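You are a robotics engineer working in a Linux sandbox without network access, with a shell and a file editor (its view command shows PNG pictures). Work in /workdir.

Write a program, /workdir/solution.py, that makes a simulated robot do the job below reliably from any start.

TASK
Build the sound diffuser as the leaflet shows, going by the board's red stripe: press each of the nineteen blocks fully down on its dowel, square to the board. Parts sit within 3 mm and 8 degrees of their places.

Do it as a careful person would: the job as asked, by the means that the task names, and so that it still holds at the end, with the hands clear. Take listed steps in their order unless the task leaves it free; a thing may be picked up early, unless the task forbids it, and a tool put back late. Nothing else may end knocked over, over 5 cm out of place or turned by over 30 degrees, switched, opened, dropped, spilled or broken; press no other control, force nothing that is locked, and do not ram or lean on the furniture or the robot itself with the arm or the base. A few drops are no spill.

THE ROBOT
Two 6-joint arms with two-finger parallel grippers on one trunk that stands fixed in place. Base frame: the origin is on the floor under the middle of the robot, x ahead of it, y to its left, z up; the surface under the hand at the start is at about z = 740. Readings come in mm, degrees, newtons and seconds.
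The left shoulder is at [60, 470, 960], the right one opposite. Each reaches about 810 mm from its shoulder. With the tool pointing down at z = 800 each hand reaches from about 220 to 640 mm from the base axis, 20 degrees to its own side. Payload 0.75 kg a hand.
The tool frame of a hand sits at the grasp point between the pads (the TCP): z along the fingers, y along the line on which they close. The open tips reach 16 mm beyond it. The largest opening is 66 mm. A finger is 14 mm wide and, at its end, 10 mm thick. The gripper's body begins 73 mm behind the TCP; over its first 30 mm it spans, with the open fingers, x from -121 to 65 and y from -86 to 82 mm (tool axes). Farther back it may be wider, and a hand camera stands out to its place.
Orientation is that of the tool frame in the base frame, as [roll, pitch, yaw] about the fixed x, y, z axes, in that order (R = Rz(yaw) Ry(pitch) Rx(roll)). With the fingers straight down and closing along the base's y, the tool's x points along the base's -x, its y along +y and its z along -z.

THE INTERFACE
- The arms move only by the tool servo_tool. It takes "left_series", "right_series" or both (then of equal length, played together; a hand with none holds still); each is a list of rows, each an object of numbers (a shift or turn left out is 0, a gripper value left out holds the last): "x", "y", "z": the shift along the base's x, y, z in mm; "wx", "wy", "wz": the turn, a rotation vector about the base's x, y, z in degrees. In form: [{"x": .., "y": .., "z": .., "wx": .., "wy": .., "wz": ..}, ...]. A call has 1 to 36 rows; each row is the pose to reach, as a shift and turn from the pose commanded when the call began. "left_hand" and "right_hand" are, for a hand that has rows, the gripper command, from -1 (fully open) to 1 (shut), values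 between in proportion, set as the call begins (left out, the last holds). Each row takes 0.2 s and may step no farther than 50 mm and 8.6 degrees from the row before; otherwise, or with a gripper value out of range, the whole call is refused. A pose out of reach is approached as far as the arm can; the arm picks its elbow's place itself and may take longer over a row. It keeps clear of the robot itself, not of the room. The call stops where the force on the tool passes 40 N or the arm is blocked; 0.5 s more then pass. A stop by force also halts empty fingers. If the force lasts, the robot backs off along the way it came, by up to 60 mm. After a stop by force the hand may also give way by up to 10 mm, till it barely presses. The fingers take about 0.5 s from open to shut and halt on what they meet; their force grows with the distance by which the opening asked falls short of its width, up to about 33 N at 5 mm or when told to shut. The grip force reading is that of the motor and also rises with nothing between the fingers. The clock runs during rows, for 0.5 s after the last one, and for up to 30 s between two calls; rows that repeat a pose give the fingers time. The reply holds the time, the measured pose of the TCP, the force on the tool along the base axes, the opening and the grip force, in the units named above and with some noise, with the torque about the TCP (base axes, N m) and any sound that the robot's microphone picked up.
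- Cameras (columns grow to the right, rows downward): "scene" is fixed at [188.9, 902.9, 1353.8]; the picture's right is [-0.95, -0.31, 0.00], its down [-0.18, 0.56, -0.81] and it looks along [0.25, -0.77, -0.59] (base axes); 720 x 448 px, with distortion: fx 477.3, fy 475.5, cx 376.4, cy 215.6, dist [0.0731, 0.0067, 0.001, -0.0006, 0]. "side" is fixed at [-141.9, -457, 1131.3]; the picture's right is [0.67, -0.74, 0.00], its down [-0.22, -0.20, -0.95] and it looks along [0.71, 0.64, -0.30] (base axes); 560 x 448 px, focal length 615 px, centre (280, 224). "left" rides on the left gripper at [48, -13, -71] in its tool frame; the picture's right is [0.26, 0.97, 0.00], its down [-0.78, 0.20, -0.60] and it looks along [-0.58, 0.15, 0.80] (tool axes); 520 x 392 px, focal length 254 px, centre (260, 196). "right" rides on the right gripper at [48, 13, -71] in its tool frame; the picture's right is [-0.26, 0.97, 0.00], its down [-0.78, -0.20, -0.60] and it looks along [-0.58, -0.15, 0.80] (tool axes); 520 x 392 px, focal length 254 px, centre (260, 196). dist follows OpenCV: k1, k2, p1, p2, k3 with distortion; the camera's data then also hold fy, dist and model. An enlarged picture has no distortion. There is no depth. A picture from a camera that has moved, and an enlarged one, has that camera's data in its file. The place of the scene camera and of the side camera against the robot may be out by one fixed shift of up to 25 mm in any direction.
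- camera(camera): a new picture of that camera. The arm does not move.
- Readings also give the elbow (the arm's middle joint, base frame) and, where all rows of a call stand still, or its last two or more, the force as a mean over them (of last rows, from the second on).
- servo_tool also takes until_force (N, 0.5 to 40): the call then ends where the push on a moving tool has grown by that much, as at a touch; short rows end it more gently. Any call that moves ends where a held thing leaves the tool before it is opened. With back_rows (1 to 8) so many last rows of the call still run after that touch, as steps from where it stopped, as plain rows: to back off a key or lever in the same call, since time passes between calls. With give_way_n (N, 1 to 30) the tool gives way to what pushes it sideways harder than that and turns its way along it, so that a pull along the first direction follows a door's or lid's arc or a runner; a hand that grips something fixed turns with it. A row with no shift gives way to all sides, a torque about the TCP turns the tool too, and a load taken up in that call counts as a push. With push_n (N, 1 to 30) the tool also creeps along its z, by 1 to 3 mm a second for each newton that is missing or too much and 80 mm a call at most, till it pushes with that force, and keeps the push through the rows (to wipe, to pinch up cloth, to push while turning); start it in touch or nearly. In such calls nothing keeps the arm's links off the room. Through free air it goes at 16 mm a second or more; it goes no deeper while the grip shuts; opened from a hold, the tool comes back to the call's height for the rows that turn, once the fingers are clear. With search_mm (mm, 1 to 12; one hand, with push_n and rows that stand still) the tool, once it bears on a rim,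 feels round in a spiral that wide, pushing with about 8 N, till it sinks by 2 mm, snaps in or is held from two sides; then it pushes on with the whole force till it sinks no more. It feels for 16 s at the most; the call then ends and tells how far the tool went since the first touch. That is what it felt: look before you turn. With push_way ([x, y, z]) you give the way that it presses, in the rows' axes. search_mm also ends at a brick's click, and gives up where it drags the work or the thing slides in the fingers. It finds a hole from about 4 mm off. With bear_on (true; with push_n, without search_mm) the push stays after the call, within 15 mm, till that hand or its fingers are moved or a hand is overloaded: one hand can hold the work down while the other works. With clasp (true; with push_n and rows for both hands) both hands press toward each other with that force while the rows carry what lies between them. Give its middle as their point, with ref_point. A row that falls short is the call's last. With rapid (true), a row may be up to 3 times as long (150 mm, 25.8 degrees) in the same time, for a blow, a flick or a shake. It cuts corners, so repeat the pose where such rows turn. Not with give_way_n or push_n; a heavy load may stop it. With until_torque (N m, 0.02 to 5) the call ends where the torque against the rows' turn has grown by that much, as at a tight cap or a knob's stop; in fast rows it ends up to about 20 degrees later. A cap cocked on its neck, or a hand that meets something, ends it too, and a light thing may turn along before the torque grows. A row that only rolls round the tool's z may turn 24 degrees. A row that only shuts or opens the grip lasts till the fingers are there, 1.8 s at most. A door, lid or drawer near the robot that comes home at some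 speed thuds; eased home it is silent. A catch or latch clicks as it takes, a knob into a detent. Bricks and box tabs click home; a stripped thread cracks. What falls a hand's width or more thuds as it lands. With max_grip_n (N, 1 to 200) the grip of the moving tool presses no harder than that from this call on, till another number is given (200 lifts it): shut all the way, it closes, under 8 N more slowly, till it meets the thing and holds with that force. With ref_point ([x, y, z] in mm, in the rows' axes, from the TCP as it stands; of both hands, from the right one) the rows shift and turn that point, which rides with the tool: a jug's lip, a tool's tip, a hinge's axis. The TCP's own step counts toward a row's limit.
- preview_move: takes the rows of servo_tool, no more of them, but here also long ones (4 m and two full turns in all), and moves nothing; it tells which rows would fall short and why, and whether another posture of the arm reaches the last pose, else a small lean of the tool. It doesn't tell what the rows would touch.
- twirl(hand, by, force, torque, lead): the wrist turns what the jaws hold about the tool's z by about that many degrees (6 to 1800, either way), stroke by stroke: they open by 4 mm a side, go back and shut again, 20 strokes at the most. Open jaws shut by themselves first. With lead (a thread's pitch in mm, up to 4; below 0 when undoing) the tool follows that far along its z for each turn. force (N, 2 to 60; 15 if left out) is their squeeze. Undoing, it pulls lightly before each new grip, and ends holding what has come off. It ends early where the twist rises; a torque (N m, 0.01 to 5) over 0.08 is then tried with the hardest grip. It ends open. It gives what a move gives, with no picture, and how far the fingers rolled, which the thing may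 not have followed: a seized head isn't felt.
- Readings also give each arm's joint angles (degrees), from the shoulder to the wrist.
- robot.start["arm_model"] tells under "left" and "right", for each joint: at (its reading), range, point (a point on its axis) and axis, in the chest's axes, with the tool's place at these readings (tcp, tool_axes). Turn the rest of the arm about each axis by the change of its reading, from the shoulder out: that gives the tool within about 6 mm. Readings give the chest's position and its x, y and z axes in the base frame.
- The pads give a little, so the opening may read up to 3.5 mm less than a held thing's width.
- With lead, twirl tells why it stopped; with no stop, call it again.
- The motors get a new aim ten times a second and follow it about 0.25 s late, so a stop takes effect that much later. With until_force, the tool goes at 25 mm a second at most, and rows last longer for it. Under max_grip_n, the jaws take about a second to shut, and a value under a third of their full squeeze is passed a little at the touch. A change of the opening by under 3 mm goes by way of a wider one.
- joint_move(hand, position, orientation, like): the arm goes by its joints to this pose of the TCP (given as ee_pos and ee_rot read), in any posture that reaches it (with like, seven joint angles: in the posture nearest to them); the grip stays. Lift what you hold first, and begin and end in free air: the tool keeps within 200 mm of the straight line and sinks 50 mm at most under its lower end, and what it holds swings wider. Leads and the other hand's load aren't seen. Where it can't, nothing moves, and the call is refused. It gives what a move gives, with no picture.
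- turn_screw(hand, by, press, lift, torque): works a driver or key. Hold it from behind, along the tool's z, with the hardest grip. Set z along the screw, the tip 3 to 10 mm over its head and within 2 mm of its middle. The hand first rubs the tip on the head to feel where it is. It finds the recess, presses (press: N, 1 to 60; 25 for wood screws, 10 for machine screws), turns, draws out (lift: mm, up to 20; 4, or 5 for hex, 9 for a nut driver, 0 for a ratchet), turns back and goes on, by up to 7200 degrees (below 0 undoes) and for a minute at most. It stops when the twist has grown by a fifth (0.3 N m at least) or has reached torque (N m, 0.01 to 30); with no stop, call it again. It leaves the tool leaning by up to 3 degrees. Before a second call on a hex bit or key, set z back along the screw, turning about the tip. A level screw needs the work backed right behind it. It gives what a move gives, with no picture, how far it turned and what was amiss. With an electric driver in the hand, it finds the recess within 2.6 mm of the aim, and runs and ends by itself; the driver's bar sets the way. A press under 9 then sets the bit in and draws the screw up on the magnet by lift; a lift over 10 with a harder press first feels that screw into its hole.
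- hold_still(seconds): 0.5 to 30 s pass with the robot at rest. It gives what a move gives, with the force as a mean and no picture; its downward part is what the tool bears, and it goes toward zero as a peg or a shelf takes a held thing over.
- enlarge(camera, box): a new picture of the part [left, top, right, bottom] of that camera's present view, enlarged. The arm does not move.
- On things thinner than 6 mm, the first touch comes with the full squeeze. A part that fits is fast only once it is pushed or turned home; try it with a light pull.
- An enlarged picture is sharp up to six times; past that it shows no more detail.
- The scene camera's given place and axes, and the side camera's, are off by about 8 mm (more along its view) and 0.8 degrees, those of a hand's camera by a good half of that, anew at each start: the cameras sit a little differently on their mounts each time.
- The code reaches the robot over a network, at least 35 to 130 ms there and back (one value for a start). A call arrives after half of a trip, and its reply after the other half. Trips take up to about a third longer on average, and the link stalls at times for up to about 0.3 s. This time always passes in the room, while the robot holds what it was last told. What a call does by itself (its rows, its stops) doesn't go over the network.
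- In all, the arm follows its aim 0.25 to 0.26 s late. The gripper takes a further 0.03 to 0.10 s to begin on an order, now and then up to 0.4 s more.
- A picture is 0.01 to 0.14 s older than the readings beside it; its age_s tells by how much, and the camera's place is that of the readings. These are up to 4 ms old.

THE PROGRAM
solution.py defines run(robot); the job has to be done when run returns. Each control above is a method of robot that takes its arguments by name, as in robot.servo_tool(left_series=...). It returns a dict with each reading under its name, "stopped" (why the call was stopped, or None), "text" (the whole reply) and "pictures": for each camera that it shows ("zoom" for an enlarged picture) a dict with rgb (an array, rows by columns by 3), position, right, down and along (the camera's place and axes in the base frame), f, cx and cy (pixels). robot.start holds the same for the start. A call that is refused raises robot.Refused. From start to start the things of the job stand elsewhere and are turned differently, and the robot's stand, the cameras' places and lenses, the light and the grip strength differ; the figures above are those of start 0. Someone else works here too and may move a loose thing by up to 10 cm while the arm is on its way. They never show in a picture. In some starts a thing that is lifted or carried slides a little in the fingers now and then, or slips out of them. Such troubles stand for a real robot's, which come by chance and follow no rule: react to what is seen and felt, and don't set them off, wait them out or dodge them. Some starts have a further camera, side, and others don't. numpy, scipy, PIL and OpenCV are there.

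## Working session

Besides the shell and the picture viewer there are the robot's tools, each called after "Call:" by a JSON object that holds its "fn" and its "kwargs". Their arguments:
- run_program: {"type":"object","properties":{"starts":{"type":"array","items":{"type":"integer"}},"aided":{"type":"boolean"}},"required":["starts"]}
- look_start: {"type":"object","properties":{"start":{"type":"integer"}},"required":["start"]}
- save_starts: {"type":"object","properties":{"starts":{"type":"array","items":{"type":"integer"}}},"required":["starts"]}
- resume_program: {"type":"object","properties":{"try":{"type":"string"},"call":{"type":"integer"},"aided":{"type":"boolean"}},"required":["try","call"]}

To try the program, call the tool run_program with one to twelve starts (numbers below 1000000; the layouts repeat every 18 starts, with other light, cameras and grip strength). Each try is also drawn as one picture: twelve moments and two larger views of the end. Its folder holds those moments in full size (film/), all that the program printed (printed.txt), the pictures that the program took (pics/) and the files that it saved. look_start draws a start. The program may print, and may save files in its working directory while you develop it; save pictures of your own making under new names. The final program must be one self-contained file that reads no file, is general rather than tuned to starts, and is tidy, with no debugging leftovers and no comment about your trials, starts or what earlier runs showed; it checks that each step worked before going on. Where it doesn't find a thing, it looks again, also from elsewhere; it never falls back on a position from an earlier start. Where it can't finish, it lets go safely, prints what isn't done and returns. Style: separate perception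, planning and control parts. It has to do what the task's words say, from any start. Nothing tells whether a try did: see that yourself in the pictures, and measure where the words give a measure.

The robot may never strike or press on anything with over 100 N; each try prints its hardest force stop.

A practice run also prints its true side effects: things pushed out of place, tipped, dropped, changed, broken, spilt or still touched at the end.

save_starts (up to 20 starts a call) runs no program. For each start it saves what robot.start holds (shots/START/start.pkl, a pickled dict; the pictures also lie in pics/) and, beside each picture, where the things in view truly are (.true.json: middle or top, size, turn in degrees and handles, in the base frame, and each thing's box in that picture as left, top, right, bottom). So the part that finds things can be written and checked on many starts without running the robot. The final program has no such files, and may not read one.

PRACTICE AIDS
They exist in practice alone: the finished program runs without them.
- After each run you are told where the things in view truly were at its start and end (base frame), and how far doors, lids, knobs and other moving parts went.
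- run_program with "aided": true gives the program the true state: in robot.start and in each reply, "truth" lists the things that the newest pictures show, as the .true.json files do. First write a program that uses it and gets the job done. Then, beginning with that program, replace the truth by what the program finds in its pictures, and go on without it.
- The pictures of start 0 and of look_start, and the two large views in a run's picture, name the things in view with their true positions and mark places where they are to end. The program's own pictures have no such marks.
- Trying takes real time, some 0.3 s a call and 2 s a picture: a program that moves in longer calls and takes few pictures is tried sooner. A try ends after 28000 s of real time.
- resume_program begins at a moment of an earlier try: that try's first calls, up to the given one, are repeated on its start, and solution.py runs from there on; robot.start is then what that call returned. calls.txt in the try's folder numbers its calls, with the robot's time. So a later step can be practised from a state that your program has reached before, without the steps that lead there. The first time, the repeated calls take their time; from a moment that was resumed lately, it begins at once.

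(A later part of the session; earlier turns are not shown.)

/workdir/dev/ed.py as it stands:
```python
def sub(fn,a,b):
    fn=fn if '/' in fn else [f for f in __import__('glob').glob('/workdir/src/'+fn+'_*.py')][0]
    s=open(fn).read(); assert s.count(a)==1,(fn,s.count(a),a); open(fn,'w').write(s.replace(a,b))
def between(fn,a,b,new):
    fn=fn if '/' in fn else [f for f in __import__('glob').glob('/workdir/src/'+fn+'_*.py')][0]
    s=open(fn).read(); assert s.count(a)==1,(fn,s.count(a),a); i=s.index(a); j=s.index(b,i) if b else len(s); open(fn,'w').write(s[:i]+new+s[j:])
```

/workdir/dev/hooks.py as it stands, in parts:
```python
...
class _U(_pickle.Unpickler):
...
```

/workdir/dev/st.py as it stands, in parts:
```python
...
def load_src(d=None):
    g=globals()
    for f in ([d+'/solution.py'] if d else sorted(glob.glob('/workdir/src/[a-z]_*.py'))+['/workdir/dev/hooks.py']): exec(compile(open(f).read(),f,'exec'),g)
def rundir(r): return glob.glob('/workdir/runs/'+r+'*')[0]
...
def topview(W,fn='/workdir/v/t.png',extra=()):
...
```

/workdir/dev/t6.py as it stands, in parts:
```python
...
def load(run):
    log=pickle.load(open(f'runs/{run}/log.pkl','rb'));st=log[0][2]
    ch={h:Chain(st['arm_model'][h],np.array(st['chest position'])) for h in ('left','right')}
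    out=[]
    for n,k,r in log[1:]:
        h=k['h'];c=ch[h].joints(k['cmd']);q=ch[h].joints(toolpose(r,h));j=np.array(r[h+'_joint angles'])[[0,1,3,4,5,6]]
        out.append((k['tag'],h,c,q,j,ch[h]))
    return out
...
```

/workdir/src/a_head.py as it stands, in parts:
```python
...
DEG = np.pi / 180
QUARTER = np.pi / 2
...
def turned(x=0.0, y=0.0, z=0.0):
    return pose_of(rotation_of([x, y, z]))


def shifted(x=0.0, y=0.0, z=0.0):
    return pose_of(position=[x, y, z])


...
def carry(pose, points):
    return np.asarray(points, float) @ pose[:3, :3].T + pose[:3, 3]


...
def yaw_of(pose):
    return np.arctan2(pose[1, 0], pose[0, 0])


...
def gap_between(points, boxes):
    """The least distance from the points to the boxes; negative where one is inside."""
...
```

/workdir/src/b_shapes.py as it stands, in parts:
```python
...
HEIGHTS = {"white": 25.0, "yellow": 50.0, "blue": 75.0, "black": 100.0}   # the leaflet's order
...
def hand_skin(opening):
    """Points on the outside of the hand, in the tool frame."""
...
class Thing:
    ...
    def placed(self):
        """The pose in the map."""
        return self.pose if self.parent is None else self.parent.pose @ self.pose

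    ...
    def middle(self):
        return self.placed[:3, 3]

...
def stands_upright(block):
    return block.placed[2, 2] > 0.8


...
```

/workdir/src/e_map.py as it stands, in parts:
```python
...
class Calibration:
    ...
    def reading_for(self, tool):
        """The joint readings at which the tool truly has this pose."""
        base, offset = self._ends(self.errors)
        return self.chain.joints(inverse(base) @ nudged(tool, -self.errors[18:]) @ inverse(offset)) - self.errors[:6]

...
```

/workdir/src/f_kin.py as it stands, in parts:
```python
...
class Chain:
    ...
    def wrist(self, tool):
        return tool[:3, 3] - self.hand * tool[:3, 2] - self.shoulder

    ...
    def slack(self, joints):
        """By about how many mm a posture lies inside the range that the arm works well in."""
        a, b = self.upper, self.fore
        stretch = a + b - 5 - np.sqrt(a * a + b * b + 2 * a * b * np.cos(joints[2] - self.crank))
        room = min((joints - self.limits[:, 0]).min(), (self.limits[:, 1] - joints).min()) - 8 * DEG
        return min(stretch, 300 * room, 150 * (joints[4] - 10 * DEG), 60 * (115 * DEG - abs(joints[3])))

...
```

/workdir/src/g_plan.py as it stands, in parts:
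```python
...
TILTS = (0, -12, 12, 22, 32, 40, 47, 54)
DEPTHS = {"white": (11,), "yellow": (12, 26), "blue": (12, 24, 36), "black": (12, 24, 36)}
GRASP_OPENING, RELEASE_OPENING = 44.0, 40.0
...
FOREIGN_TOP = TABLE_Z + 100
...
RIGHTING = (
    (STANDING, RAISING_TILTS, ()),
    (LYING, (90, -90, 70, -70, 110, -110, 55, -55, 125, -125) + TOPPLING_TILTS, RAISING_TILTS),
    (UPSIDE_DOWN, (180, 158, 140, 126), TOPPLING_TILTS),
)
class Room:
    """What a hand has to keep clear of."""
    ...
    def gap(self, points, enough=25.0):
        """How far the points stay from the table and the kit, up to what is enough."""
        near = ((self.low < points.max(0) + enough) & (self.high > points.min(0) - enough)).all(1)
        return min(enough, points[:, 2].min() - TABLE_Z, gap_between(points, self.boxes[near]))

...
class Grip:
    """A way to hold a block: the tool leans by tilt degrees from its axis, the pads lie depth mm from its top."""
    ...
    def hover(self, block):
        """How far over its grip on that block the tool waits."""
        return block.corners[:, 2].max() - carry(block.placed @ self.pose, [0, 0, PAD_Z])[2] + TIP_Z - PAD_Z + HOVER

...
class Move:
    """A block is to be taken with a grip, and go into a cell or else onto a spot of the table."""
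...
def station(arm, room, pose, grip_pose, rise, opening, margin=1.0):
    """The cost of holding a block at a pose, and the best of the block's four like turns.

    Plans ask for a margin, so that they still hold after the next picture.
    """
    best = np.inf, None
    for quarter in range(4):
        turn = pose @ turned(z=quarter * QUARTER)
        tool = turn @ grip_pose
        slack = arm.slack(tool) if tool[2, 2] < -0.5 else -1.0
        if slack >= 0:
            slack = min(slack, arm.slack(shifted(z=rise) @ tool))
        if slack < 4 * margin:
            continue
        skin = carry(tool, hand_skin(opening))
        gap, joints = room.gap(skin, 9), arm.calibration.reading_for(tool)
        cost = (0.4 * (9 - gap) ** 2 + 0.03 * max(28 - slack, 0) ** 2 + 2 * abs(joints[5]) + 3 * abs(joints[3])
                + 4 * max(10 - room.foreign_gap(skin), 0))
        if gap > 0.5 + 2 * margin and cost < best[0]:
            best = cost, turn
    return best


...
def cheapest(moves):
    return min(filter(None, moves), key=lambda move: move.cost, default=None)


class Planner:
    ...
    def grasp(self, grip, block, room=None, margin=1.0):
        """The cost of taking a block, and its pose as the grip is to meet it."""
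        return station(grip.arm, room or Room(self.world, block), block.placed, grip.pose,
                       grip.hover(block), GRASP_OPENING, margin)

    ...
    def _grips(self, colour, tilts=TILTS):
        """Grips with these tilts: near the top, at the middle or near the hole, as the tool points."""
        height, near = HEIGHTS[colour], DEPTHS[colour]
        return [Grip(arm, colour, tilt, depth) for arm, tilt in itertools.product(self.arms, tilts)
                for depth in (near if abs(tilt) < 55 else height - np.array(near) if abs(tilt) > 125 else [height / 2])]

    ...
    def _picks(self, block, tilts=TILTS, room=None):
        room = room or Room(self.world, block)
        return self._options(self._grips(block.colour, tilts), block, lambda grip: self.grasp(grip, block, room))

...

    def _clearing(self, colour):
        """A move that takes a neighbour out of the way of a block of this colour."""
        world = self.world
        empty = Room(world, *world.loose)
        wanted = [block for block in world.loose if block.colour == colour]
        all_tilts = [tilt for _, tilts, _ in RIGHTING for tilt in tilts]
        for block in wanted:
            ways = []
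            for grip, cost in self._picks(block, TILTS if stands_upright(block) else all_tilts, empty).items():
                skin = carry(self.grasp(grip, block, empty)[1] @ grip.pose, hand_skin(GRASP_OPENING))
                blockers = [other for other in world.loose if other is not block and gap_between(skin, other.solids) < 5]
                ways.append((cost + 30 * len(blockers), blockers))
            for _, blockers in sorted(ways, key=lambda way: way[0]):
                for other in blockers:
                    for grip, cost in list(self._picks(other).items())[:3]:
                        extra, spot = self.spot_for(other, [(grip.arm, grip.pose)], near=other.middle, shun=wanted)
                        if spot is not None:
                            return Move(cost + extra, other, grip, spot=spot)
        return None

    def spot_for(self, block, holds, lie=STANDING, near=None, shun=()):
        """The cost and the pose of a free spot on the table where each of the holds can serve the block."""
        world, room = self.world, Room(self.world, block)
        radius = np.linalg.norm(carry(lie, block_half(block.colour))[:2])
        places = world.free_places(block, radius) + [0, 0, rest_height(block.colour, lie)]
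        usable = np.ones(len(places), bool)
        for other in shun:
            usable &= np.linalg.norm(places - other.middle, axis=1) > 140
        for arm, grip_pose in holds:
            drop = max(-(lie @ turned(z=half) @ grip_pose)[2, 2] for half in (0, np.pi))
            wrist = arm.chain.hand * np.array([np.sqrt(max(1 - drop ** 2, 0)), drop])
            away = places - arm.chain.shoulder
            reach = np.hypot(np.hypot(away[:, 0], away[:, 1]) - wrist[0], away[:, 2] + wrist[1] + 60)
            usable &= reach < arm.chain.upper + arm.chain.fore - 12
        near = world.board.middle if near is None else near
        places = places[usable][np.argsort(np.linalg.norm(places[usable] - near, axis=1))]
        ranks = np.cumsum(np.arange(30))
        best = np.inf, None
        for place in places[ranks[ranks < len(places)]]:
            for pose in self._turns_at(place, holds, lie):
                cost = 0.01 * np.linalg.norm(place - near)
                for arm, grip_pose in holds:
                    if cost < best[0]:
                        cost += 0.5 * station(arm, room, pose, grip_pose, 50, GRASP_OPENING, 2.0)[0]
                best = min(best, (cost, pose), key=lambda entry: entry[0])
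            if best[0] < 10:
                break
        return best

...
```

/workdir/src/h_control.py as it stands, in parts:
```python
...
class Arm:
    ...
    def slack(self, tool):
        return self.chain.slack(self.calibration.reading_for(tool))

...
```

```bash
cd /workdir && cat src/c_percept.py; cat dev/st.py
```

```text
# ======================================================================================
# Perception: pictures, and fitting shapes to their edges
# ======================================================================================

EDGE_CONTRAST = 0.06
EDGE_BINS = 12
NO_SOLIDS = np.zeros((0, 6, 4))


def sample(image, pixels, method=cv2.INTER_LINEAR):
    """The image's values at an array of (column, row) places; zero outside."""
    flat = np.clip(pixels, -1e4, 1e4).reshape(-1, 2).astype(np.float32)
    width = 1024
    grid = np.zeros((len(flat) // width + 1, width, 2), np.float32)
    grid.reshape(-1, 2)[:len(flat)] = flat
    values = cv2.remap(image, grid, None, method).reshape(-1, *image.shape[2:])
    return values[:len(flat)].reshape(*pixels.shape[:-1], *image.shape[2:])


def saturated(contrast):
    contrast = np.maximum(contrast, 0)
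    return contrast ** 2 / (contrast ** 2 + EDGE_CONTRAST ** 2)


def disc(radius):
    return cv2.getStructuringElement(cv2.MORPH_ELLIPSE, (2 * radius + 1,) * 2)


class View:
    """A picture, with its camera's pose as reported and as now believed."""

    def __init__(self, picture):
        self.rgb = picture["rgb"][..., :3].astype(np.float32)
        self.f = picture["f"]
        self.centre = np.array([picture["cx"], picture["cy"]]) - 0.5
        self.size = np.array(self.rgb.shape[1::-1])
        axes = np.c_[picture["right"], picture["down"], picture["along"]]
        self.reported = pose_of(Rotation.from_matrix(axes).as_matrix(), picture["position"])
        self.pose = self.reported
        self.riders = NO_SOLIDS      # solids that ride with the camera, in its own frame
        self.grey = None             # the table's colour as this camera sees it
        self.smooth = cv2.GaussianBlur(self.rgb, (0, 0), 0.7)
        self.slopes = [cv2.Scharr(self.smooth, cv2.CV_32F, 1 - k, k) / 32 for k in (0, 1)]
        self.level = cv2.GaussianBlur(self.rgb.max(2), (0, 0), 4.0) + 25
        self._edge_maps = {}

    @property
    def eye(self):
        return self.pose[:3, 3]

    def project(self, points):
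        local = (points - self.eye) @ self.pose[:3, :3]
        return local[..., :2] / np.maximum(local[..., 2:], 1.0) * self.f + self.centre

    def inside(self, pixels, border=3):
        return ((pixels > border) & (pixels < self.size - 1 - border)).all(-1)

    def across(self, points, tangents):
        """The pixels of edge points, and the unit steps across the edges there."""
        pixels = self.project(points)
        along = unit(self.project(points + 0.1 * tangents) - pixels)
        return pixels, along[..., ::-1] * [1, -1]

    def shows(self, points, things=()):
        """Which points lie in the picture with nothing in front of them."""
        solids = np.concatenate([carry_planes(self.pose, self.riders)] + [t.solids for t in things])
        hidden = blocked(self.eye, points + 3 * unit(self.eye - points), solids, 0.0).any(1)
        return self.inside(self.project(points)) & ~hidden

    def add_riders(self, solids):
        self.riders = np.concatenate([self.riders, solids])
        self.__dict__.pop("past_riders", None)

    @cached_property
    def past_riders(self):
        """A mask of the pixels that the fingers and their load leave free."""
        grid = np.stack(np.meshgrid(*[np.arange(0, n, 4) + 1.5 for n in self.size]), -1)
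        rays = np.c_[(grid.reshape(-1, 2) - self.centre) / self.f, np.ones(grid.size // 2)] * 400
        free = ~blocked(np.zeros(3), rays, self.riders, 1.5).any(1).reshape(grid.shape[:2])
        return cv2.resize(free.astype(np.float32), tuple(map(int, self.size)))

    def past(self, things):
        """A mask of the pixels that neither the riders nor these things cover."""
        mask = self.past_riders.copy()
        for thing in things:
            pixels = self.project(thing.corners)
            if np.abs(pixels).max() < 3000:
                cv2.fillConvexPoly(mask, cv2.convexHull(np.round(pixels).astype(np.int32)), 0.0)
        return mask

    @cached_property
    def colours(self):
        """A mask for each colour of the kit, and one for the bare table."""
        tint = cv2.GaussianBlur(self.smooth, (0, 0), 0.8) / self.grey.astype(np.float32)
        red, green, blue = np.maximum(tint, 0.02).transpose(2, 0, 1)
        light, green, blue = tint.max(2), green / red, blue / red
        width = int(min(60 * self.f / max(self.eye[2] - TABLE_Z - 25, 50), 200))
        around = cv2.morphologyEx(np.maximum(light, 0.8), cv2.MORPH_OPEN, np.ones((width, width), np.uint8))
        masks = {
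            "white": (light > 1.1 * around) & (blue > 0.78) & (blue < 0.99),
            "yellow": (blue < 0.43) & (green > 0.58) & (light > 0.35),
            "blue": (blue > 1.4) & (light > 0.25),
            "black": (light < 0.68) & (blue > 0.72) & (blue < 1.35),
            "red": (green < 0.52) & (light > 0.45),
            "brown": (blue > 0.38) & (blue < 0.7) & (green > 0.6) & (green < 0.82),
            "table": (light > 0.55) & (light < 1.4) & (blue > 0.91) & (blue < 1.12) & (green > 0.94),
        }
        return {name: mask.astype(np.float32) for name, mask in masks.items()}

    def edge_maps(self, blur):
        """For each direction, how strong an edge lies at or near each pixel."""
        if blur not in self._edge_maps:
            dx, dy = self.slopes
            xx, xy, yy = [(a * b).sum(2) for a, b in ((dx, dx), (dx, dy), (dy, dy))]
            maps = []
            for angle in np.arange(EDGE_BINS) * np.pi / EDGE_BINS:
                c, s = float(np.cos(angle)), float(np.sin(angle))
                normal = np.maximum(c * c * xx + 2 * c * s * xy + s * s * yy, 0)
                other = np.maximum(xx + yy - normal, 0)
                strength = saturated((np.sqrt(normal) - 1.5 * np.sqrt(other)) / self.level)
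                maps.append(cv2.GaussianBlur(cv2.dilate(strength, disc(blur)), (0, 0), 0.6 * blur))
            self._edge_maps[blur] = np.array(maps)
        return self._edge_maps[blur]

    def edge_strength(self, pixels, normals, blur):
        bins = np.round(np.arctan2(normals[..., 1], normals[..., 0]) / np.pi * EDGE_BINS).astype(int)
        at = np.clip(np.round(pixels), 0, self.size - 1).astype(int)
        return self.edge_maps(blur)[bins % EDGE_BINS, at[..., 1], at[..., 0]]

    def edge_peaks(self, pixels, normals, reach):
        """Along each normal: the offsets of the picture's edges, and their strengths."""
        steps = np.arange(-reach - 0.5, reach + 0.6, 0.5)
        line = pixels[:, None] + normals[:, None] * steps[None, :, None]
        dx, dy = [sample(slope, line, cv2.INTER_CUBIC) for slope in self.slopes]
        nx, ny = normals[:, 0, None, None], normals[:, 1, None, None]
        slope = np.linalg.norm(dx * nx + dy * ny, axis=2)
        skew = np.linalg.norm(dy * nx - dx * ny, axis=2)
        before, here, after = slope[:, :-2], slope[:, 1:-1], slope[:, 2:]
        peak = (here >= before) & (here > after)
        fine = (after - before) / np.maximum(2 * (2 * here - before - after), 1e-6)
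        contrast = (here - 1.5 * skew[:, 1:-1]) / sample(self.level, line[:, 1:-1]).clip(25)
        return steps[1:-1] + 0.5 * np.clip(fine, -1, 1), np.where(peak, contrast, 0.0)


@dataclass
class Edges:
    """The edge points of some things that a view should show."""
    thing: np.ndarray       # for each point, the index of its thing
    local: np.ndarray
    tangents: np.ndarray

    def in_map(self, things):
        poses = np.array([thing.placed for thing in things])[self.thing]
        turn = poses[:, :3, :3]
        return (np.einsum("nij,nj->ni", turn, self.local) + poses[:, :3, 3],
                np.einsum("nij,nj->ni", turn, self.tangents))


def facing_edges(view, thing):
    """Which of a thing's edge points face the camera and stand clear of its other edges."""
    shape, pose = thing.shape, thing.placed
    facing = np.einsum("nfk,nk->nf", shape.normals, carry(inverse(pose), view.eye) - shape.points) > 0
    points = carry(pose, shape.points)
    pixels, normals = view.across(points, shape.tangents @ pose[:3, :3].T)
    opposite = view.project(points[:, None] + shape.spans @ pose[:3, :3].T)
    narrow = np.abs(np.einsum("nfk,nk->nf", opposite - pixels[:, None], normals)) < 3.0
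    crowded = (narrow & shape.spans.any(2)).any(1) & facing.all(1)
    return facing.any(1) & ~crowded


def visible_edges(view, things, others=(), framed=True):
    """Unless framed, neither the picture's border nor the riders hide anything."""
    solids = [thing.solids for thing in (*things, *others)]
    first = np.cumsum([0] + [len(group) for group in solids])
    solids = np.concatenate(solids + [carry_planes(view.pose, view.riders)] * framed)
    index, local, tangents = [], [], []
    for k, thing in enumerate(things):
        points = carry(thing.placed, thing.shape.points)
        chosen = np.flatnonzero(facing_edges(view, thing) & (view.inside(view.project(points)) | (not framed)))
        near = points[chosen] + 2.5 * unit(view.eye - points[chosen])
        hidden = blocked(view.eye, near, solids, 0.6)
        hidden[np.arange(len(chosen)), first[k] + thing.shape.owner[chosen]] = False
        chosen = chosen[~hidden.any(1)]
        index.append(np.full(len(chosen), k))
        local.append(thing.shape.points[chosen])
        tangents.append(thing.shape.tangents[chosen])
    return Edges(*map(np.concatenate, (index, local, tangents)))


def pixel_gradients(view, points, normals):
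    """How far each pixel moves along its normal as its point moves in the map."""
    local = (points - view.eye) @ view.pose[:3, :3]
    depth = np.maximum(local[:, 2:], 1.0)
    inward = -(normals * local[:, :2]).sum(1, keepdims=True) / depth
    return (np.c_[normals, inward] * view.f / depth) @ view.pose[:3, :3].T


def twist_columns(gradients, points, origin):
    return np.c_[gradients, np.cross(points - origin, gradients)]


def edge_jacobian(view, things, edges, points, normals):
    gradients = pixel_gradients(view, points, normals)
    matrix = np.zeros((len(points), 6 + 6 * len(things)))
    matrix[:, :6] = -twist_columns(gradients, points, view.eye)
    for k, thing in enumerate(things):
        mine = edges.thing == k
        columns = twist_columns(gradients[mine], points[mine], thing.middle)
        if thing.parent is not None:
            columns = columns @ np.kron(np.eye(2), thing.parent.pose[:3, :3])
            if thing.parent in things:
                p = things.index(thing.parent)
                matrix[mine, 6 * p + 6:6 * p + 12] = twist_columns(
                    gradients[mine], points[mine], thing.parent.middle)
        matrix[mine, 6 * k + 6:6 * k + 12] = columns
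    return matrix


@dataclass
class Fit:
    """How well a fit came out: for each thing, the edge points sought and found."""
    sought: dict
    found: dict
    step: np.ndarray            # the camera's twist from its prior pose, then each thing's
    covariance: np.ndarray

    def count(self, *things):
        return sum(self.sought.get(thing, 0) for thing in things)

    def share(self, *things):
        return sum(self.found.get(thing, 0) for thing in things) / max(self.count(*things), 1)


def refine(view, things, covariance, others=(), reaches=(7, 4, 2), priors=None):
    """Moves the camera and the things, as far as the covariance allows, till their edges match."""
    def from_priors():
        poses = [view.pose] + [thing.pose for thing in things]
        return np.concatenate([twist_between(prior, now) for prior, now in zip(priors, poses)])

    priors = priors or [view.pose] + [thing.pose for thing in things]
    firmness = np.linalg.inv(covariance)
    for reach in reaches:
        edges = visible_edges(view, things, others)
        start, normals = view.across(*edges.in_map(things))
        offsets, contrasts = view.edge_peaks(start, normals, reach)
        appeal = saturated(contrasts) * np.sqrt(np.clip(contrasts, 0, 0.25))
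        rows = np.arange(len(start))
        for width in np.geomspace(reach * 0.7, max(reach * 0.3, 0.7), 4):
            points, _ = edges.in_map(things)
            gaps = offsets - ((view.project(points) - start) * normals).sum(1)[:, None]
            best = (appeal * np.exp(-0.5 * (gaps / width) ** 2)).argmax(1)
            gap, strength = gaps[rows, best], saturated(contrasts[rows, best])
            weight = np.sqrt(strength) / (1 + (gap / width) ** 2) / (0.7 * width)
            matrix = edge_jacobian(view, things, edges, points, normals) * weight[:, None]
            normal = matrix.T @ matrix + firmness
            step = np.linalg.solve(normal, matrix.T @ (gap * weight) - firmness @ from_priors())
            view.pose = nudged(view.pose, step[:6])
            for thing, twist in zip(things, step[6:].reshape(-1, 6)):
                thing.adjust(twist)
    hits = (np.abs(gap) < 1.0) * np.minimum(2 * strength, 1)
    return Fit(dict(zip(things, np.bincount(edges.thing, minlength=len(things)))),
               dict(zip(things, np.bincount(edges.thing, hits, minlength=len(things)))),
               from_priors(), np.linalg.inv(normal))


def refine_one(view, thing, sigma, others=(), reaches=(5, 3, 2), camera_sigma=spread()):
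    return refine(view, [thing], np.diag(np.r_[camera_sigma, sigma] ** 2), others, reaches)


def best_shift(view, things, reach, blur):
    """The shift in pixels that lays the things best on their edges and colours, and its score."""
    edges = visible_edges(view, things)
    if len(edges.thing) == 0:
        return np.zeros(2), 0.0
    pixels, normals = view.across(*edges.in_map(things))
    thinning = len(pixels) // 300 + 1
    steps = np.arange(-(reach // blur), reach // blur + 1) * blur
    shifts = np.stack(np.meshgrid(steps, steps), -1).reshape(-1, 1, 2)
    scores = view.edge_strength(pixels[::thinning] + shifts, normals[::thinning], blur).mean(1)
    faces = [(thing.colour, top_face(thing)) for thing in things if thing.colour]
    matches = [sample(view.colours[colour], view.project(face[::3]) + shifts).mean(1)
               for colour, face in faces if view.shows(face, things).mean() > 0.7]
    scores += np.sum(matches, 0) / (len(matches) + 4)
    scores *= 1 - 0.1 * (shifts[:, 0] ** 2).sum(1) / reach ** 2
    return shifts[scores.argmax(), 0], scores.max()


def aim_camera(view, things, doubt):
    """Turns the believed camera, by up to so many degrees, till the known things match."""
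    start, tries = view.pose, []
    blur = 2 if doubt < 4 else 3
    for roll in np.arange(-(doubt // 2), doubt // 2 + 1) * 1.5 * DEG:
        view.pose = start @ turned(z=roll)
        shift, score = best_shift(view, things, int(doubt * DEG * view.f), blur)
        tries.append((score - 0.1 * abs(roll), view.pose @ turned(x=shift[1] / view.f, y=-shift[0] / view.f)))
    view.pose = max(tries, key=lambda entry: entry[0])[1]


def search(view, things, turns, places, blur, free):
    """Gives the first thing the turn and the place at which the things' edges match best."""
    root, middle, best = things[0], places.mean(0), (0.0, things[0].pose)
    for turn in turns:
        root.pose = shifted(*middle) @ turn
        points, tangents = visible_edges(view, things, framed=False).in_map(things)
        thinning = len(points) // 110 + 1
        pixels, normals = view.across(points[::thinning] + (places - middle)[:, None], tangents[::thinning])
        seen = sample(free, pixels) > 0.5
        scores = (view.edge_strength(pixels, normals, blur) * seen).sum(1)
        scores /= np.maximum(seen.sum(1), 0.6 * seen.shape[1] + 1)
        if scores.max() > best[0]:
            best = scores.max(), shifted(*places[scores.argmax()]) @ turn
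    score, root.pose = best
    return score


def fit_fingers(view, nominal, outline):
    """Moves the camera in the tool frame till the fingers' outline matches; gives the share that does."""
    points, tangents, _ = outline
    firmness = np.diag(spread(5, 5, 0.4, 0.4) ** -2)
    for reach in (6, 4, 3, 2, 2):
        pixels, normals = view.across(points, tangents)
        offsets, contrasts = view.edge_peaks(pixels, normals, reach)
        gap, contrast = offsets[np.arange(len(points)), contrasts.argmax(1)], contrasts.max(1)
        weight = (contrast > 0.12) * view.inside(pixels) / (1 + (3 * gap / reach) ** 2) / (0.4 * reach)
        matrix = -twist_columns(pixel_gradients(view, points, normals), points, view.eye) * weight[:, None]
        pull = firmness @ twist_between(view.pose, nominal)
        view.pose = nudged(view.pose, np.linalg.solve(matrix.T @ matrix + firmness, matrix.T @ (gap * weight) + pull))
    return float(((contrast > 0.12) & (np.abs(gap) < 1.2)).mean())


def calibrate_mount(pictures, nominal, opening):
    """The camera's true pose in the tool frame, and its merit.

    In the mean of pictures from several places, the fingers alone stay sharp.
    """
    view = View(dict(pictures[0], rgb=np.mean([picture["rgb"] for picture in pictures], 0)))
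    points, tangents, inward = outline = finger_outline(opening)
    view.pose = nominal
    shifts = np.array([s for s in itertools.product(np.arange(-15, 15.1, 1.5), repeat=3) if np.linalg.norm(s) < 17])
    brightness = cv2.GaussianBlur(np.clip(view.rgb.max(2), 30, 70), (0, 0), 1.5)
    outer, inner = [sample(brightness, view.project(points + way * inward - shifts[:, None])) for way in (-1.2, 1.2)]
    scores = (outer - inner).mean(1) / 40 + view.edge_strength(
        *view.across(points - shifts[:, None], tangents), 3).mean(1)
    tries = []
    for _ in range(8):
        shift = shifts[scores.argmax()]
        scores[np.linalg.norm(shifts - shift, axis=1) < 4] = -np.inf
        view.pose = shifted(*shift) @ nominal
        tries.append((fit_fingers(view, nominal, outline), view.pose))
    merit, mount = max(tries, key=lambda entry: entry[0])
    return mount, merit
"""helpers: load a state of a run"""
import sys,glob,pickle,cv2,os
def load_src(d=None):
    g=globals()
    for f in ([d+'/solution.py'] if d else sorted(glob.glob('/workdir/src/[a-z]_*.py'))+['/workdir/dev/hooks.py']): exec(compile(open(f).read(),f,'exec'),g)
def rundir(r): return glob.glob('/workdir/runs/'+r+'*')[0]
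def state(r,n):
    fs=[f for f in sorted(glob.glob(rundir(r)+'/state*.pkl')) if int(f[-8:-4])<=n]
    return _U(open(fs[-1],'rb')).load()
def log(r): return pickle.load(open(rundir(r)+'/log.pkl','rb'))
def pic(L,n):
    (c,p),=L[n][2]['pictures'].items(); return dict(p,rgb=cv2.imdecode(p['rgb'],1))
def topview(W,fn='/workdir/v/t.png',extra=()):
    im=np.dstack([W.bare*60,W.bare*60,W.bare*60+W.foreign*150]).astype(np.uint8);k=2.5*0.8
    im=cv2.resize(im,None,fx=k,fy=k,interpolation=cv2.INTER_NEAREST)
    C={'white':(255,255,255),'yellow':(0,220,255),'blue':(255,100,0),'black':(0,0,0),None:(40,80,120)}
    for t in W.things:
        h=cv2.convexHull(np.round(grid_place(t.corners)*k).astype(np.int32));cv2.fillConvexPoly(im,h,C[t.colour]);cv2.polylines(im,[h],True,(0,255,0))
    for p in extra:
        x,y=np.round(grid_place(p)*k).astype(int)
        if 0<=y<im.shape[0] and 0<=x<im.shape[1]: im[y,x]=(255,0,255)
    im=np.ascontiguousarray(im.transpose(1,0,2)[::-1,::-1])
    if fn: cv2.imwrite(fn,im)
    return im
```

```bash
cd /workdir && python3 - <<'E'
exec(open('dev/ed.py').read())
sub('g',"if gap > 0.5 + 2 * margin and cost < best[0]:","if gap > 2 * margin and cost < best[0]:")
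sub('g',"""        for block in wanted:
            ways = []
            for grip, cost in self._picks(block, TILTS if stands_upright(block) else all_tilts, empty).items():
""","""        for block in wanted:
            tilts, ways = TILTS if stands_upright(block) else all_tilts, []
            if self._picks(block, tilts):
                continue
            for grip, cost in self._picks(block, tilts, empty).items():
""")
E
(timeout 550 python3 dev/t13.py 010_start4 010_start16 010_start8 0 1 2 3 4 5 6 7 2>&1 | cut -c1-400 > v/a.txt &) ; timeout 550 python3 dev/t13.py 8 9 10 11 12 13 14 15 16 17 2>&1 | cut -c1-400; sleep 5; cat v/a.txt
```

```text
8 15s max 0.9 whiL22(41) whiL12(31) whiR0>(56) whiL12(29) whiR0>(52) yel!L0>(3) bla!L0>(2) yelL40(96) yelR0>(39) yelL32>(43) bluR0>(34) bluR12>(31) bluR32>(78) blaL32(54) blaR22>(43)
9 11s max 1.2 yelL12(28) yelR12>(33)
10 13s max 1.1 yelR0>(32) bluR0>(36)
11 14s max 1.5 whiR0>(50) yelR0>(32) bluR12>(32) bla!L12>(3)
12 12s max 1.1 whiL12(31) whiR0>(37) yelR0>(27) bluR0>(32) bluL22(42) blaL22(30)
13 12s max 1.1 whiL0(25) yelR0>(31) bluR0>(31) bluL32(60) blaL22(36)
14 12s max 1.1 whiL12(30) whiR0>(39) yelR0>(29) bluR0>(30) blaL40>(66)
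15 20s max 1.2 whiR12(28) whiR12(30) whiR0>(47) yelL22(26) yelR0>(35) yelR12>(36) bluR0>(30) bluR0>(30) bla!R12>(3) bluR22(36) blaR22>(38)
white [484.  -36.  752.5] -107.0 [('r', 22, 11, 12), ('r', 12, 11, 13), ('r', -12, 11, 17)]
(-2, -1) [501.1  230.06 740.  ] [('l', 0, 11, 4), ('l', -12, 11, 8), ('l', 12, 11, 8)]
blue [546.   15.  777.5] -92.0 []
(0, -2) [460.17 160.74 740.  ] [('l', 0, 12, 1), ('l', 0, 24, 1), ('l', -12, 24, 1)]
16 21s max 5.2 whiL12(35) whiL12(32) whiL12(37) whiL32(92) blu!R32>(5) FAILwhite yelL32(56) yelR0>(32) bluR0>(29) bluR22>(34) FAILblue blaL22(52)
17 13s max 1.3 yelR0>(28) bluR0>(30) bluR32>(64) blaL47>(86)
```

```bash
cd /workdir && sleep 20; cat v/a.txt
```

```text
(no output)
```

```bash
cd /workdir && sleep 30; ps aux | grep t13 | head -3; cat v/a.txt
```

```text
agent     3855  0.0  0.0   4320  2664 ?        S    12:48   0:00 grep t13
010_start4 46s max 1.2 whiL12(30) whiR0>(39) yelR0>(32) bluR54>(94) bla!R22>(3) bla!R12>(0) bla!R12>(0) bla!R12>(0) bla!R12>(0) bla!R12>(0) bla!R12>(0) bla!R12>(0) bla!R12>(0) bla!R12>(0) bla!R12>(0) bla!R12>(0) bla!R12>(0) bla!R12>(0) bla!R12>(0) bla!R12>(0) bla!R12>(0) bla!R12>(0) bla!R12>(0) bla!R12>(0) bla!R12>(0) bla!R12>(0) bla!R12>(0) bla!R12>(0) bla!R12>(0) bla!R12>(0) bla!R12>(0) bla!R12>
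blue [544.39  19.81 777.5 ] -0.6186694961655059 []
(0, -2) [456.96 164.7  739.8 ] [('l', 0, 12, 1), ('l', 0, 24, 1), ('l', -12, 24, 1)]
black [611.86 -68.62 789.87] 80.78450641269077 []
(-2, 0) [532.93 232.49 739.85] [('l', -12, 24, 2), ('l', -12, 12, 2), ('l', 0, 12, 2)]
010_start16 20s max 3.1 whiL12(28) whiL12(30) whiL12(34) whiL32(84) blu!R32>(6) whiR-12>(65) yelL32(51) yelR12>(34) bluR0>(34) bluR22>(38) FAILblue blaL22(45) blaL22(37) FAILblack
010_start8 15s max 1.2 whiL-12(40) whiL12(27) whiL-12(42) whiL-12(47) whiR0>(38) yelL40(93) yelR12>(31) bluR0>(35) bluR-12>(37) bluR22>(48) blaL32(54) blaR0>(32)
0 19s max 1.5 whiR0>(52) blu!R0>(1) yelR0>(26) bluR0>(32) bluR12>(33) bluR32>(47)
1 13s max 1.2 whiL12(25) bluR0>(33) bluL22(40) blaL22(31)
2 15s max 1.1 whiL12(28) whiR0>(37) yelL22(38) yelR0>(32) bluR0>(34) blaL22(25) blaL40>(74)
3 17s max 1.4 whiR12(37) whiR0>(38) yelL0(29) yelR0>(29) bluR0>(27) bluR0>(31) blaR40>(56)
4 10s max 0.9 whiL12(30) whiL0(34) whiR0>(40) yelR0>(31) bluR47>(72) bluR54>(94)
5 14s max 1.1 whiL12(29) whiR0>(51) yel!L0>(1) bluR0>(30) bluR0>(35) blaL47>(81)
6 15s max 1.3 whiR0>(37) yelR0>(33) bluR0>(32) bla!L12>(3) blaL22(26)
7 19s max 1.3 whiR0>(54) yel!L-12>(6) yelR0>(35) bla!L22>(4) bluR32>(40) bla!L47>(22) bla!L22>(0) bluL32>(45) blaR12>(29)
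```

```bash
cd /workdir && cat > dev/t15.py <<'E'
exec(open('/workdir/dev/st.py').read());load_src()
ims=[]
for s in sys.argv[1:]:
    sc=_U(open([f for f in sorted(glob.glob(rundir(s)+'/state*.pkl'))][1 if s>'013' else 0],'rb')).load();W=sc.world
    ims.append(topview(W,None))
    for b in W.loose: print(b.colour,b.middle.round(),round(yaw_of(b.pose)/DEG),end='; ')
    print()
cv2.imwrite('v/t.png',np.vstack(ims))
E
python3 dev/t15.py 010_start16 010_start4
```

```text
black [706. 338. 790.] 12; black [562. 315. 790.] -2; blue [535. 374. 777.] 59; yellow [408.   3. 765.] 21; yellow [383. 533. 765.] 38; white [363. 187. 753.] 88; white [366.  69. 753.] 65; white [496. 314. 753.] 7; blue [544.  20. 778.] -1; blue [508. 491. 777.] 54; yellow [412. 407. 765.] 46; yellow [474. 410. 765.] 15; black [612. -69. 790.] 81; blue [541. -40. 777.] 73; blue [ 593. -147.  777.] 69; yellow [ 499. -124.  765.] 59; white [481. -32. 753.] 74; white [388. -55. 753.] -4; black [579. 506. 790.] 31; 
black [495. 339. 790.] 28; black [568. 314. 790.] 46; blue [559. 409. 777.] 41; yellow [332. 385. 765.] 13; yellow [360. 492. 765.] 83; yellow [393. 392. 765.] 28; white [368. 326. 753.] 7; white [360.  38. 753.] 0; blue [437. 460. 777.] 38; blue [572. -15. 777.] 11; black [490. -39. 790.] 2; blue [396. -71. 778.] 19; yellow [461.  24. 765.] 11; yellow [ 455. -227.  765.] 57; white [ 362. -153.  753.] 74; blue [660. -72. 777.] 23; white [311. -60. 753.] 66; white [309. 324. 753.] 31; black [569. 479. 790.] 57; 
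```

View /workdir/v/t.png

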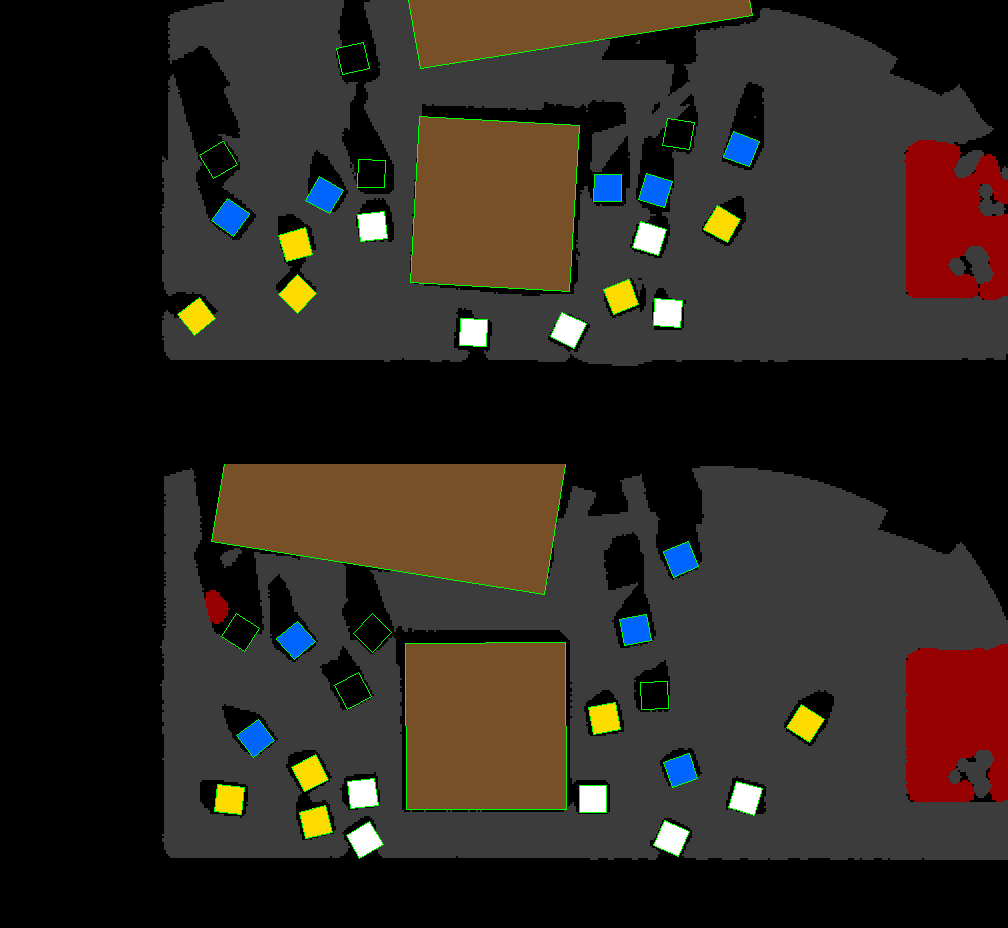

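```bash
cd /workdir && cat > dev/t16.py <<'E'
exec(open('/workdir/dev/st.py').read());load_src()
s=sys.argv[1];xy=np.array(eval(sys.argv[2]))
sc=_U(open([f for f in sorted(glob.glob(rundir(s)+'/state*.pkl'))][1 if s>'013' else 0],'rb')).load();W=sc.world;P=sc.planner
b=min(W.loose,key=lambda b:np.linalg.norm(b.middle[:2]-xy))
order=list(HEIGHTS)
room=Room(W,b,*[o for o in W.loose if order.index(o.colour)<order.index(b.colour)]);empty=Room(W,*W.loose)
for g in P._grips(b.colour,(22,32,40,47,54,62)):
  if g.depth!=DEPTHS[b.colour][0]: continue
  for q in range(4):
    tool=b.placed@turned(z=q*QUARTER)@g.pose
    j=g.arm.calibration.reading_for(tool);j2=g.arm.calibration.reading_for(shifted(z=g.hover(b))@tool)
    w=np.linalg.norm(g.arm.chain.wrist(tool))
    if w>612: continue
    skin=carry(tool,hand_skin(GRASP_OPENING))
    print(g.arm.side,g.tilt,q,'w%.0f'%w,(j/DEG).round(),'slack %.0f %.0f'%(g.arm.chain.slack(j),g.arm.chain.slack(j2)),'gap %.1f %.1f'%(room.gap(skin),empty.gap(skin)))
print(g.arm.chain.limits/DEG)
E
python3 dev/t16.py 010_start16 544,20;python3 dev/t16.py 010_start16 612,-69; python3 dev/t16.py 010_start4 660,-72; python3 dev/t16.py 010_start4 572,-15
```

```text
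left 22 0 w606 [-47.  74.  14.  14.  74. -45.] slack -64 -48 gap 4.2 25.0
left 22 3 w612 [-37.  75.  11. -21.  77.  58.] slack -69 -49 gap 25.0 25.0
left 32 0 w584 [-50.  61.  43.  26.  54. -58.] slack 4 15 gap 3.8 25.0
left 32 3 w592 [-35.  65.  35. -33.  61.  69.] slack -16 -2 gap 25.0 25.0
left 40 0 w569 [-52.  58.  52.  39.  47. -70.] slack 19 31 gap 4.0 25.0
left 40 3 w579 [-33.  62.  45. -44.  54.  80.] slack 2 20 gap 25.0 25.0
left 47 0 w558 [-53.  57.  58.  52.  44. -83.] slack 25 44 gap 3.7 25.0
left 47 3 w570 [-31.  61.  51. -55.  50.  90.] slack 8 29 gap 25.0 25.0
left 54 0 w550 [-54.  57.  62.  65.  43. -95.] slack 24 48 gap 3.9 25.0
left 54 3 w563 [-30.  61.  55. -67.  50. 100.] slack 7 31 gap 23.8 23.8
right 40 0 w603 [ 54.  72.  26. -38.  60.  64.] slack -51 -36 gap 4.0 25.0
right 40 1 w599 [ 36.  75.  18.  35.  64. -65.] slack -71 -66 gap 4.4 25.0
right 47 0 w593 [ 56.  68.  37. -49.  54.  75.] slack -31 -10 gap 3.7 25.0
right 47 1 w589 [ 35.  69.  34.  47.  55. -78.] slack -38 -17 gap 1.0 25.0
right 54 0 w585 [ 57.  67.  43. -61.  51.  87.] slack -26 -2 gap 3.9 25.0
right 54 1 w580 [ 34.  68.  41.  59.  51. -89.] slack -31 -6 gap -8.5 25.0
[[-175.  175.]
 [-104.   70.]
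 [   2.  178.]
 [-175.  175.]
 [-105.  126.]
 [-175.  175.]]
right 32 0 w610 [ 29.  75.  12.  26.  74. -58.] slack -67 -46 gap 25.0 25.0
right 32 3 w611 [ 43.  75.  12. -27.  72.  53.] slack -67 -46 gap 25.0 25.0
right 40 0 w595 [ 27.  69.  27.  36.  63. -67.] slack -36 -29 gap 25.0 25.0
right 40 3 w596 [ 45.  65.  34. -38.  59.  65.] slack -17 -5 gap 25.0 25.0
right 47 0 w584 [ 25.  65.  38.  47.  56. -78.] slack -15 3 gap 25.0 25.0
right 47 3 w585 [ 47.  63.  43. -49.  53.  75.] slack -3 15 gap 25.0 25.0
right 54 0 w575 [ 24.  63.  45.  58.  53. -89.] slack -8 13 gap 25.0 25.0
right 54 3 w576 [ 48.  62.  49. -61.  50.  86.] slack 2 23 gap 25.0 25.0
[[-175.  175.]
 [-104.   70.]
 [   2.  178.]
 [-175.  175.]
 [-105.  126.]
 [-175.  175.]]
right 40 0 w589 [ 37.  66.  37. -16.  37.  19.] slack -22 -4 gap 19.0 25.0
right 47 0 w572 [ 37.  62.  49. -26.  23.  30.] slack 2 23 gap 17.7 25.0
right 54 0 w557 [ 38.  60.  57. -51.  13.  55.] slack 7 14 gap 16.0 25.0
[[-175.  175.]
 [-104.   70.]
 [   2.  178.]
 [-175.  175.]
 [-105.  126.]
 [-175.  175.]]
left 40 3 w601 [-36.  78.  11. -32.  61.  51.] slack -85 -65 gap 20.5 25.0
left 47 3 w588 [-35.  68.  35. -45.  47.  67.] slack -33 -13 gap 21.7 25.0
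left 54 3 w578 [-33.  66.  43. -60.  42.  81.] slack -22 2 gap 23.9 24.8
right 32 0 w594 [ 48.  66.  33. -25.  54.  45.] slack -22 -9 gap -4.7 25.0
right 40 0 w575 [ 49.  61.  48. -38.  42.  57.] slack 7 24 gap -9.3 25.0
right 47 0 w560 [ 51.  59.  56. -53.  35.  72.] slack 18 40 gap -10.0 25.0
right 54 0 w549 [ 52.  58.  62. -71.  32.  90.] slack 22 46 gap -9.6 25.0
[[-175.  175.]
 [-104.   70.]
 [   2.  178.]
 [-175.  175.]
 [-105.  126.]
 [-175.  175.]]
```

```bash
cd /workdir && python3 - <<'E'
exec(open('dev/ed.py').read())
sub('f',"(self.limits[:, 1] - joints).min()) - 8 * DEG","(self.limits[:, 1] - joints).min()) - 4 * DEG")
between('g',"    def _clearing(self, colour):","    def spot_for(",'''    def _clearing(self, colour):
        """A move that takes a neighbour out of the way of a block of this colour."""
        world = self.world
        empty = Room(world, *world.loose)
        for block in [block for block in world.loose if block.colour == colour]:
            tilts, ways = TILTS if stands_upright(block) else [t for _, tilts, _ in RIGHTING for t in tilts], []
            if self._picks(block, tilts):
                continue
            for grip, cost in self._picks(block, tilts, empty).items():
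                skin = carry(self.grasp(grip, block, empty)[1] @ grip.pose, hand_skin(GRASP_OPENING))
                blockers = [other for other in world.loose if other is not block and gap_between(skin, other.solids) < 5]
                ways.append((cost + 30 * len(blockers), blockers, skin[skin[:, 2] < FOREIGN_TOP + 20]))
            for _, blockers, skin in sorted(ways, key=lambda way: way[0]):
                move = cheapest(self._setting_aside(other, skin) for other in blockers)
                if move:
                    return move
        return None

    def _setting_aside(self, block, shun=()):
        """A move that takes a block to a spot that is easy to reach, away from the given points."""
        for grip, cost in list(self._picks(block).items())[:3]:
            holds = [(grip.arm, grip.pose), (grip.arm, Grip(grip.arm, block.colour, 12, grip.depth).pose)]
            extra, spot = self.spot_for(block, holds, shun=shun)
            if spot is not None:
                return Move(cost + extra, block, grip, spot=spot)
        return None

''')
sub('g',"""        for other in shun:
            usable &= np.linalg.norm(places - other.middle, axis=1) > 140
""","""        for point in shun:
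            usable &= np.linalg.norm((places - point)[:, :2], axis=1) > 55
""")
E
(timeout 550 python3 dev/t13.py 010_start4 010_start8 7 2>&1 | cut -c1-400 > v/a.txt) & timeout 550 python3 dev/t13.py 010_start16 16 8 2>&1 | cut -c1-400; wait; cat v/a.txt
```

```text
blue [544.39  19.81 777.5 ] -0.6186694961655059 []
(0, -2) [456.96 164.7  739.8 ] [('l', 0, 12, 1), ('l', 0, 24, 1), ('l', -12, 24, 1)]
010_start16 16s max 1.1 whiL12(28) whiL12(30) whiL12(34) whiL-12(37) whiR12>(64) yelL32(50) yelR0>(31) bluR22>(38) bluR32>(45) FAILblue blaL22(45) blaL22(37) blaR47>(72)
white [484.  -36.  752.5] -107.0 [('r', 22, 11, 15)]
(-2, -1) [501.1  230.06 740.  ] [('l', 0, 11, 4), ('l', -12, 11, 8), ('l', 12, 11, 8)]
16 13s max 1.1 whiL12(29) whiL12(30) whiL12(37) whiR0>(60) whiL12(32) FAILwhite yelL32(50) yelR0>(31) bluR22>(39) bluR22>(39) bluR54>(96) blaL22(52)
8 17s max 1.2 whiL12(30) whiL12(31) whiL12(42) whiR0>(53) bla!L0>(2) yelL32(51) yelR0>(29) bluR0>(33) bluR12>(30) bluR32>(61) blaL32(54) blaR22>(43)
010_start4 16s max 1.1 whiL12(30) whiR0>(40) yelR0>(31) bluR47>(68) bla!R22>(5) bluR40>(62)
010_start8 15s max 1.1 whiL12(30) whiL12(30) whiL0(38) whiL12(39) whiR0>(40) yelL32(47) yelR12>(34) bluR0>(34) bluR-12>(38) bluR22>(49) blaL32(54) blaR0>(32)
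7 18s max 1.1 whiR22(46) yel!L-12>(8) yelR0>(38) bla!L22>(6) bluR32>(40) bla!L54>(11) bluL22(34)
```

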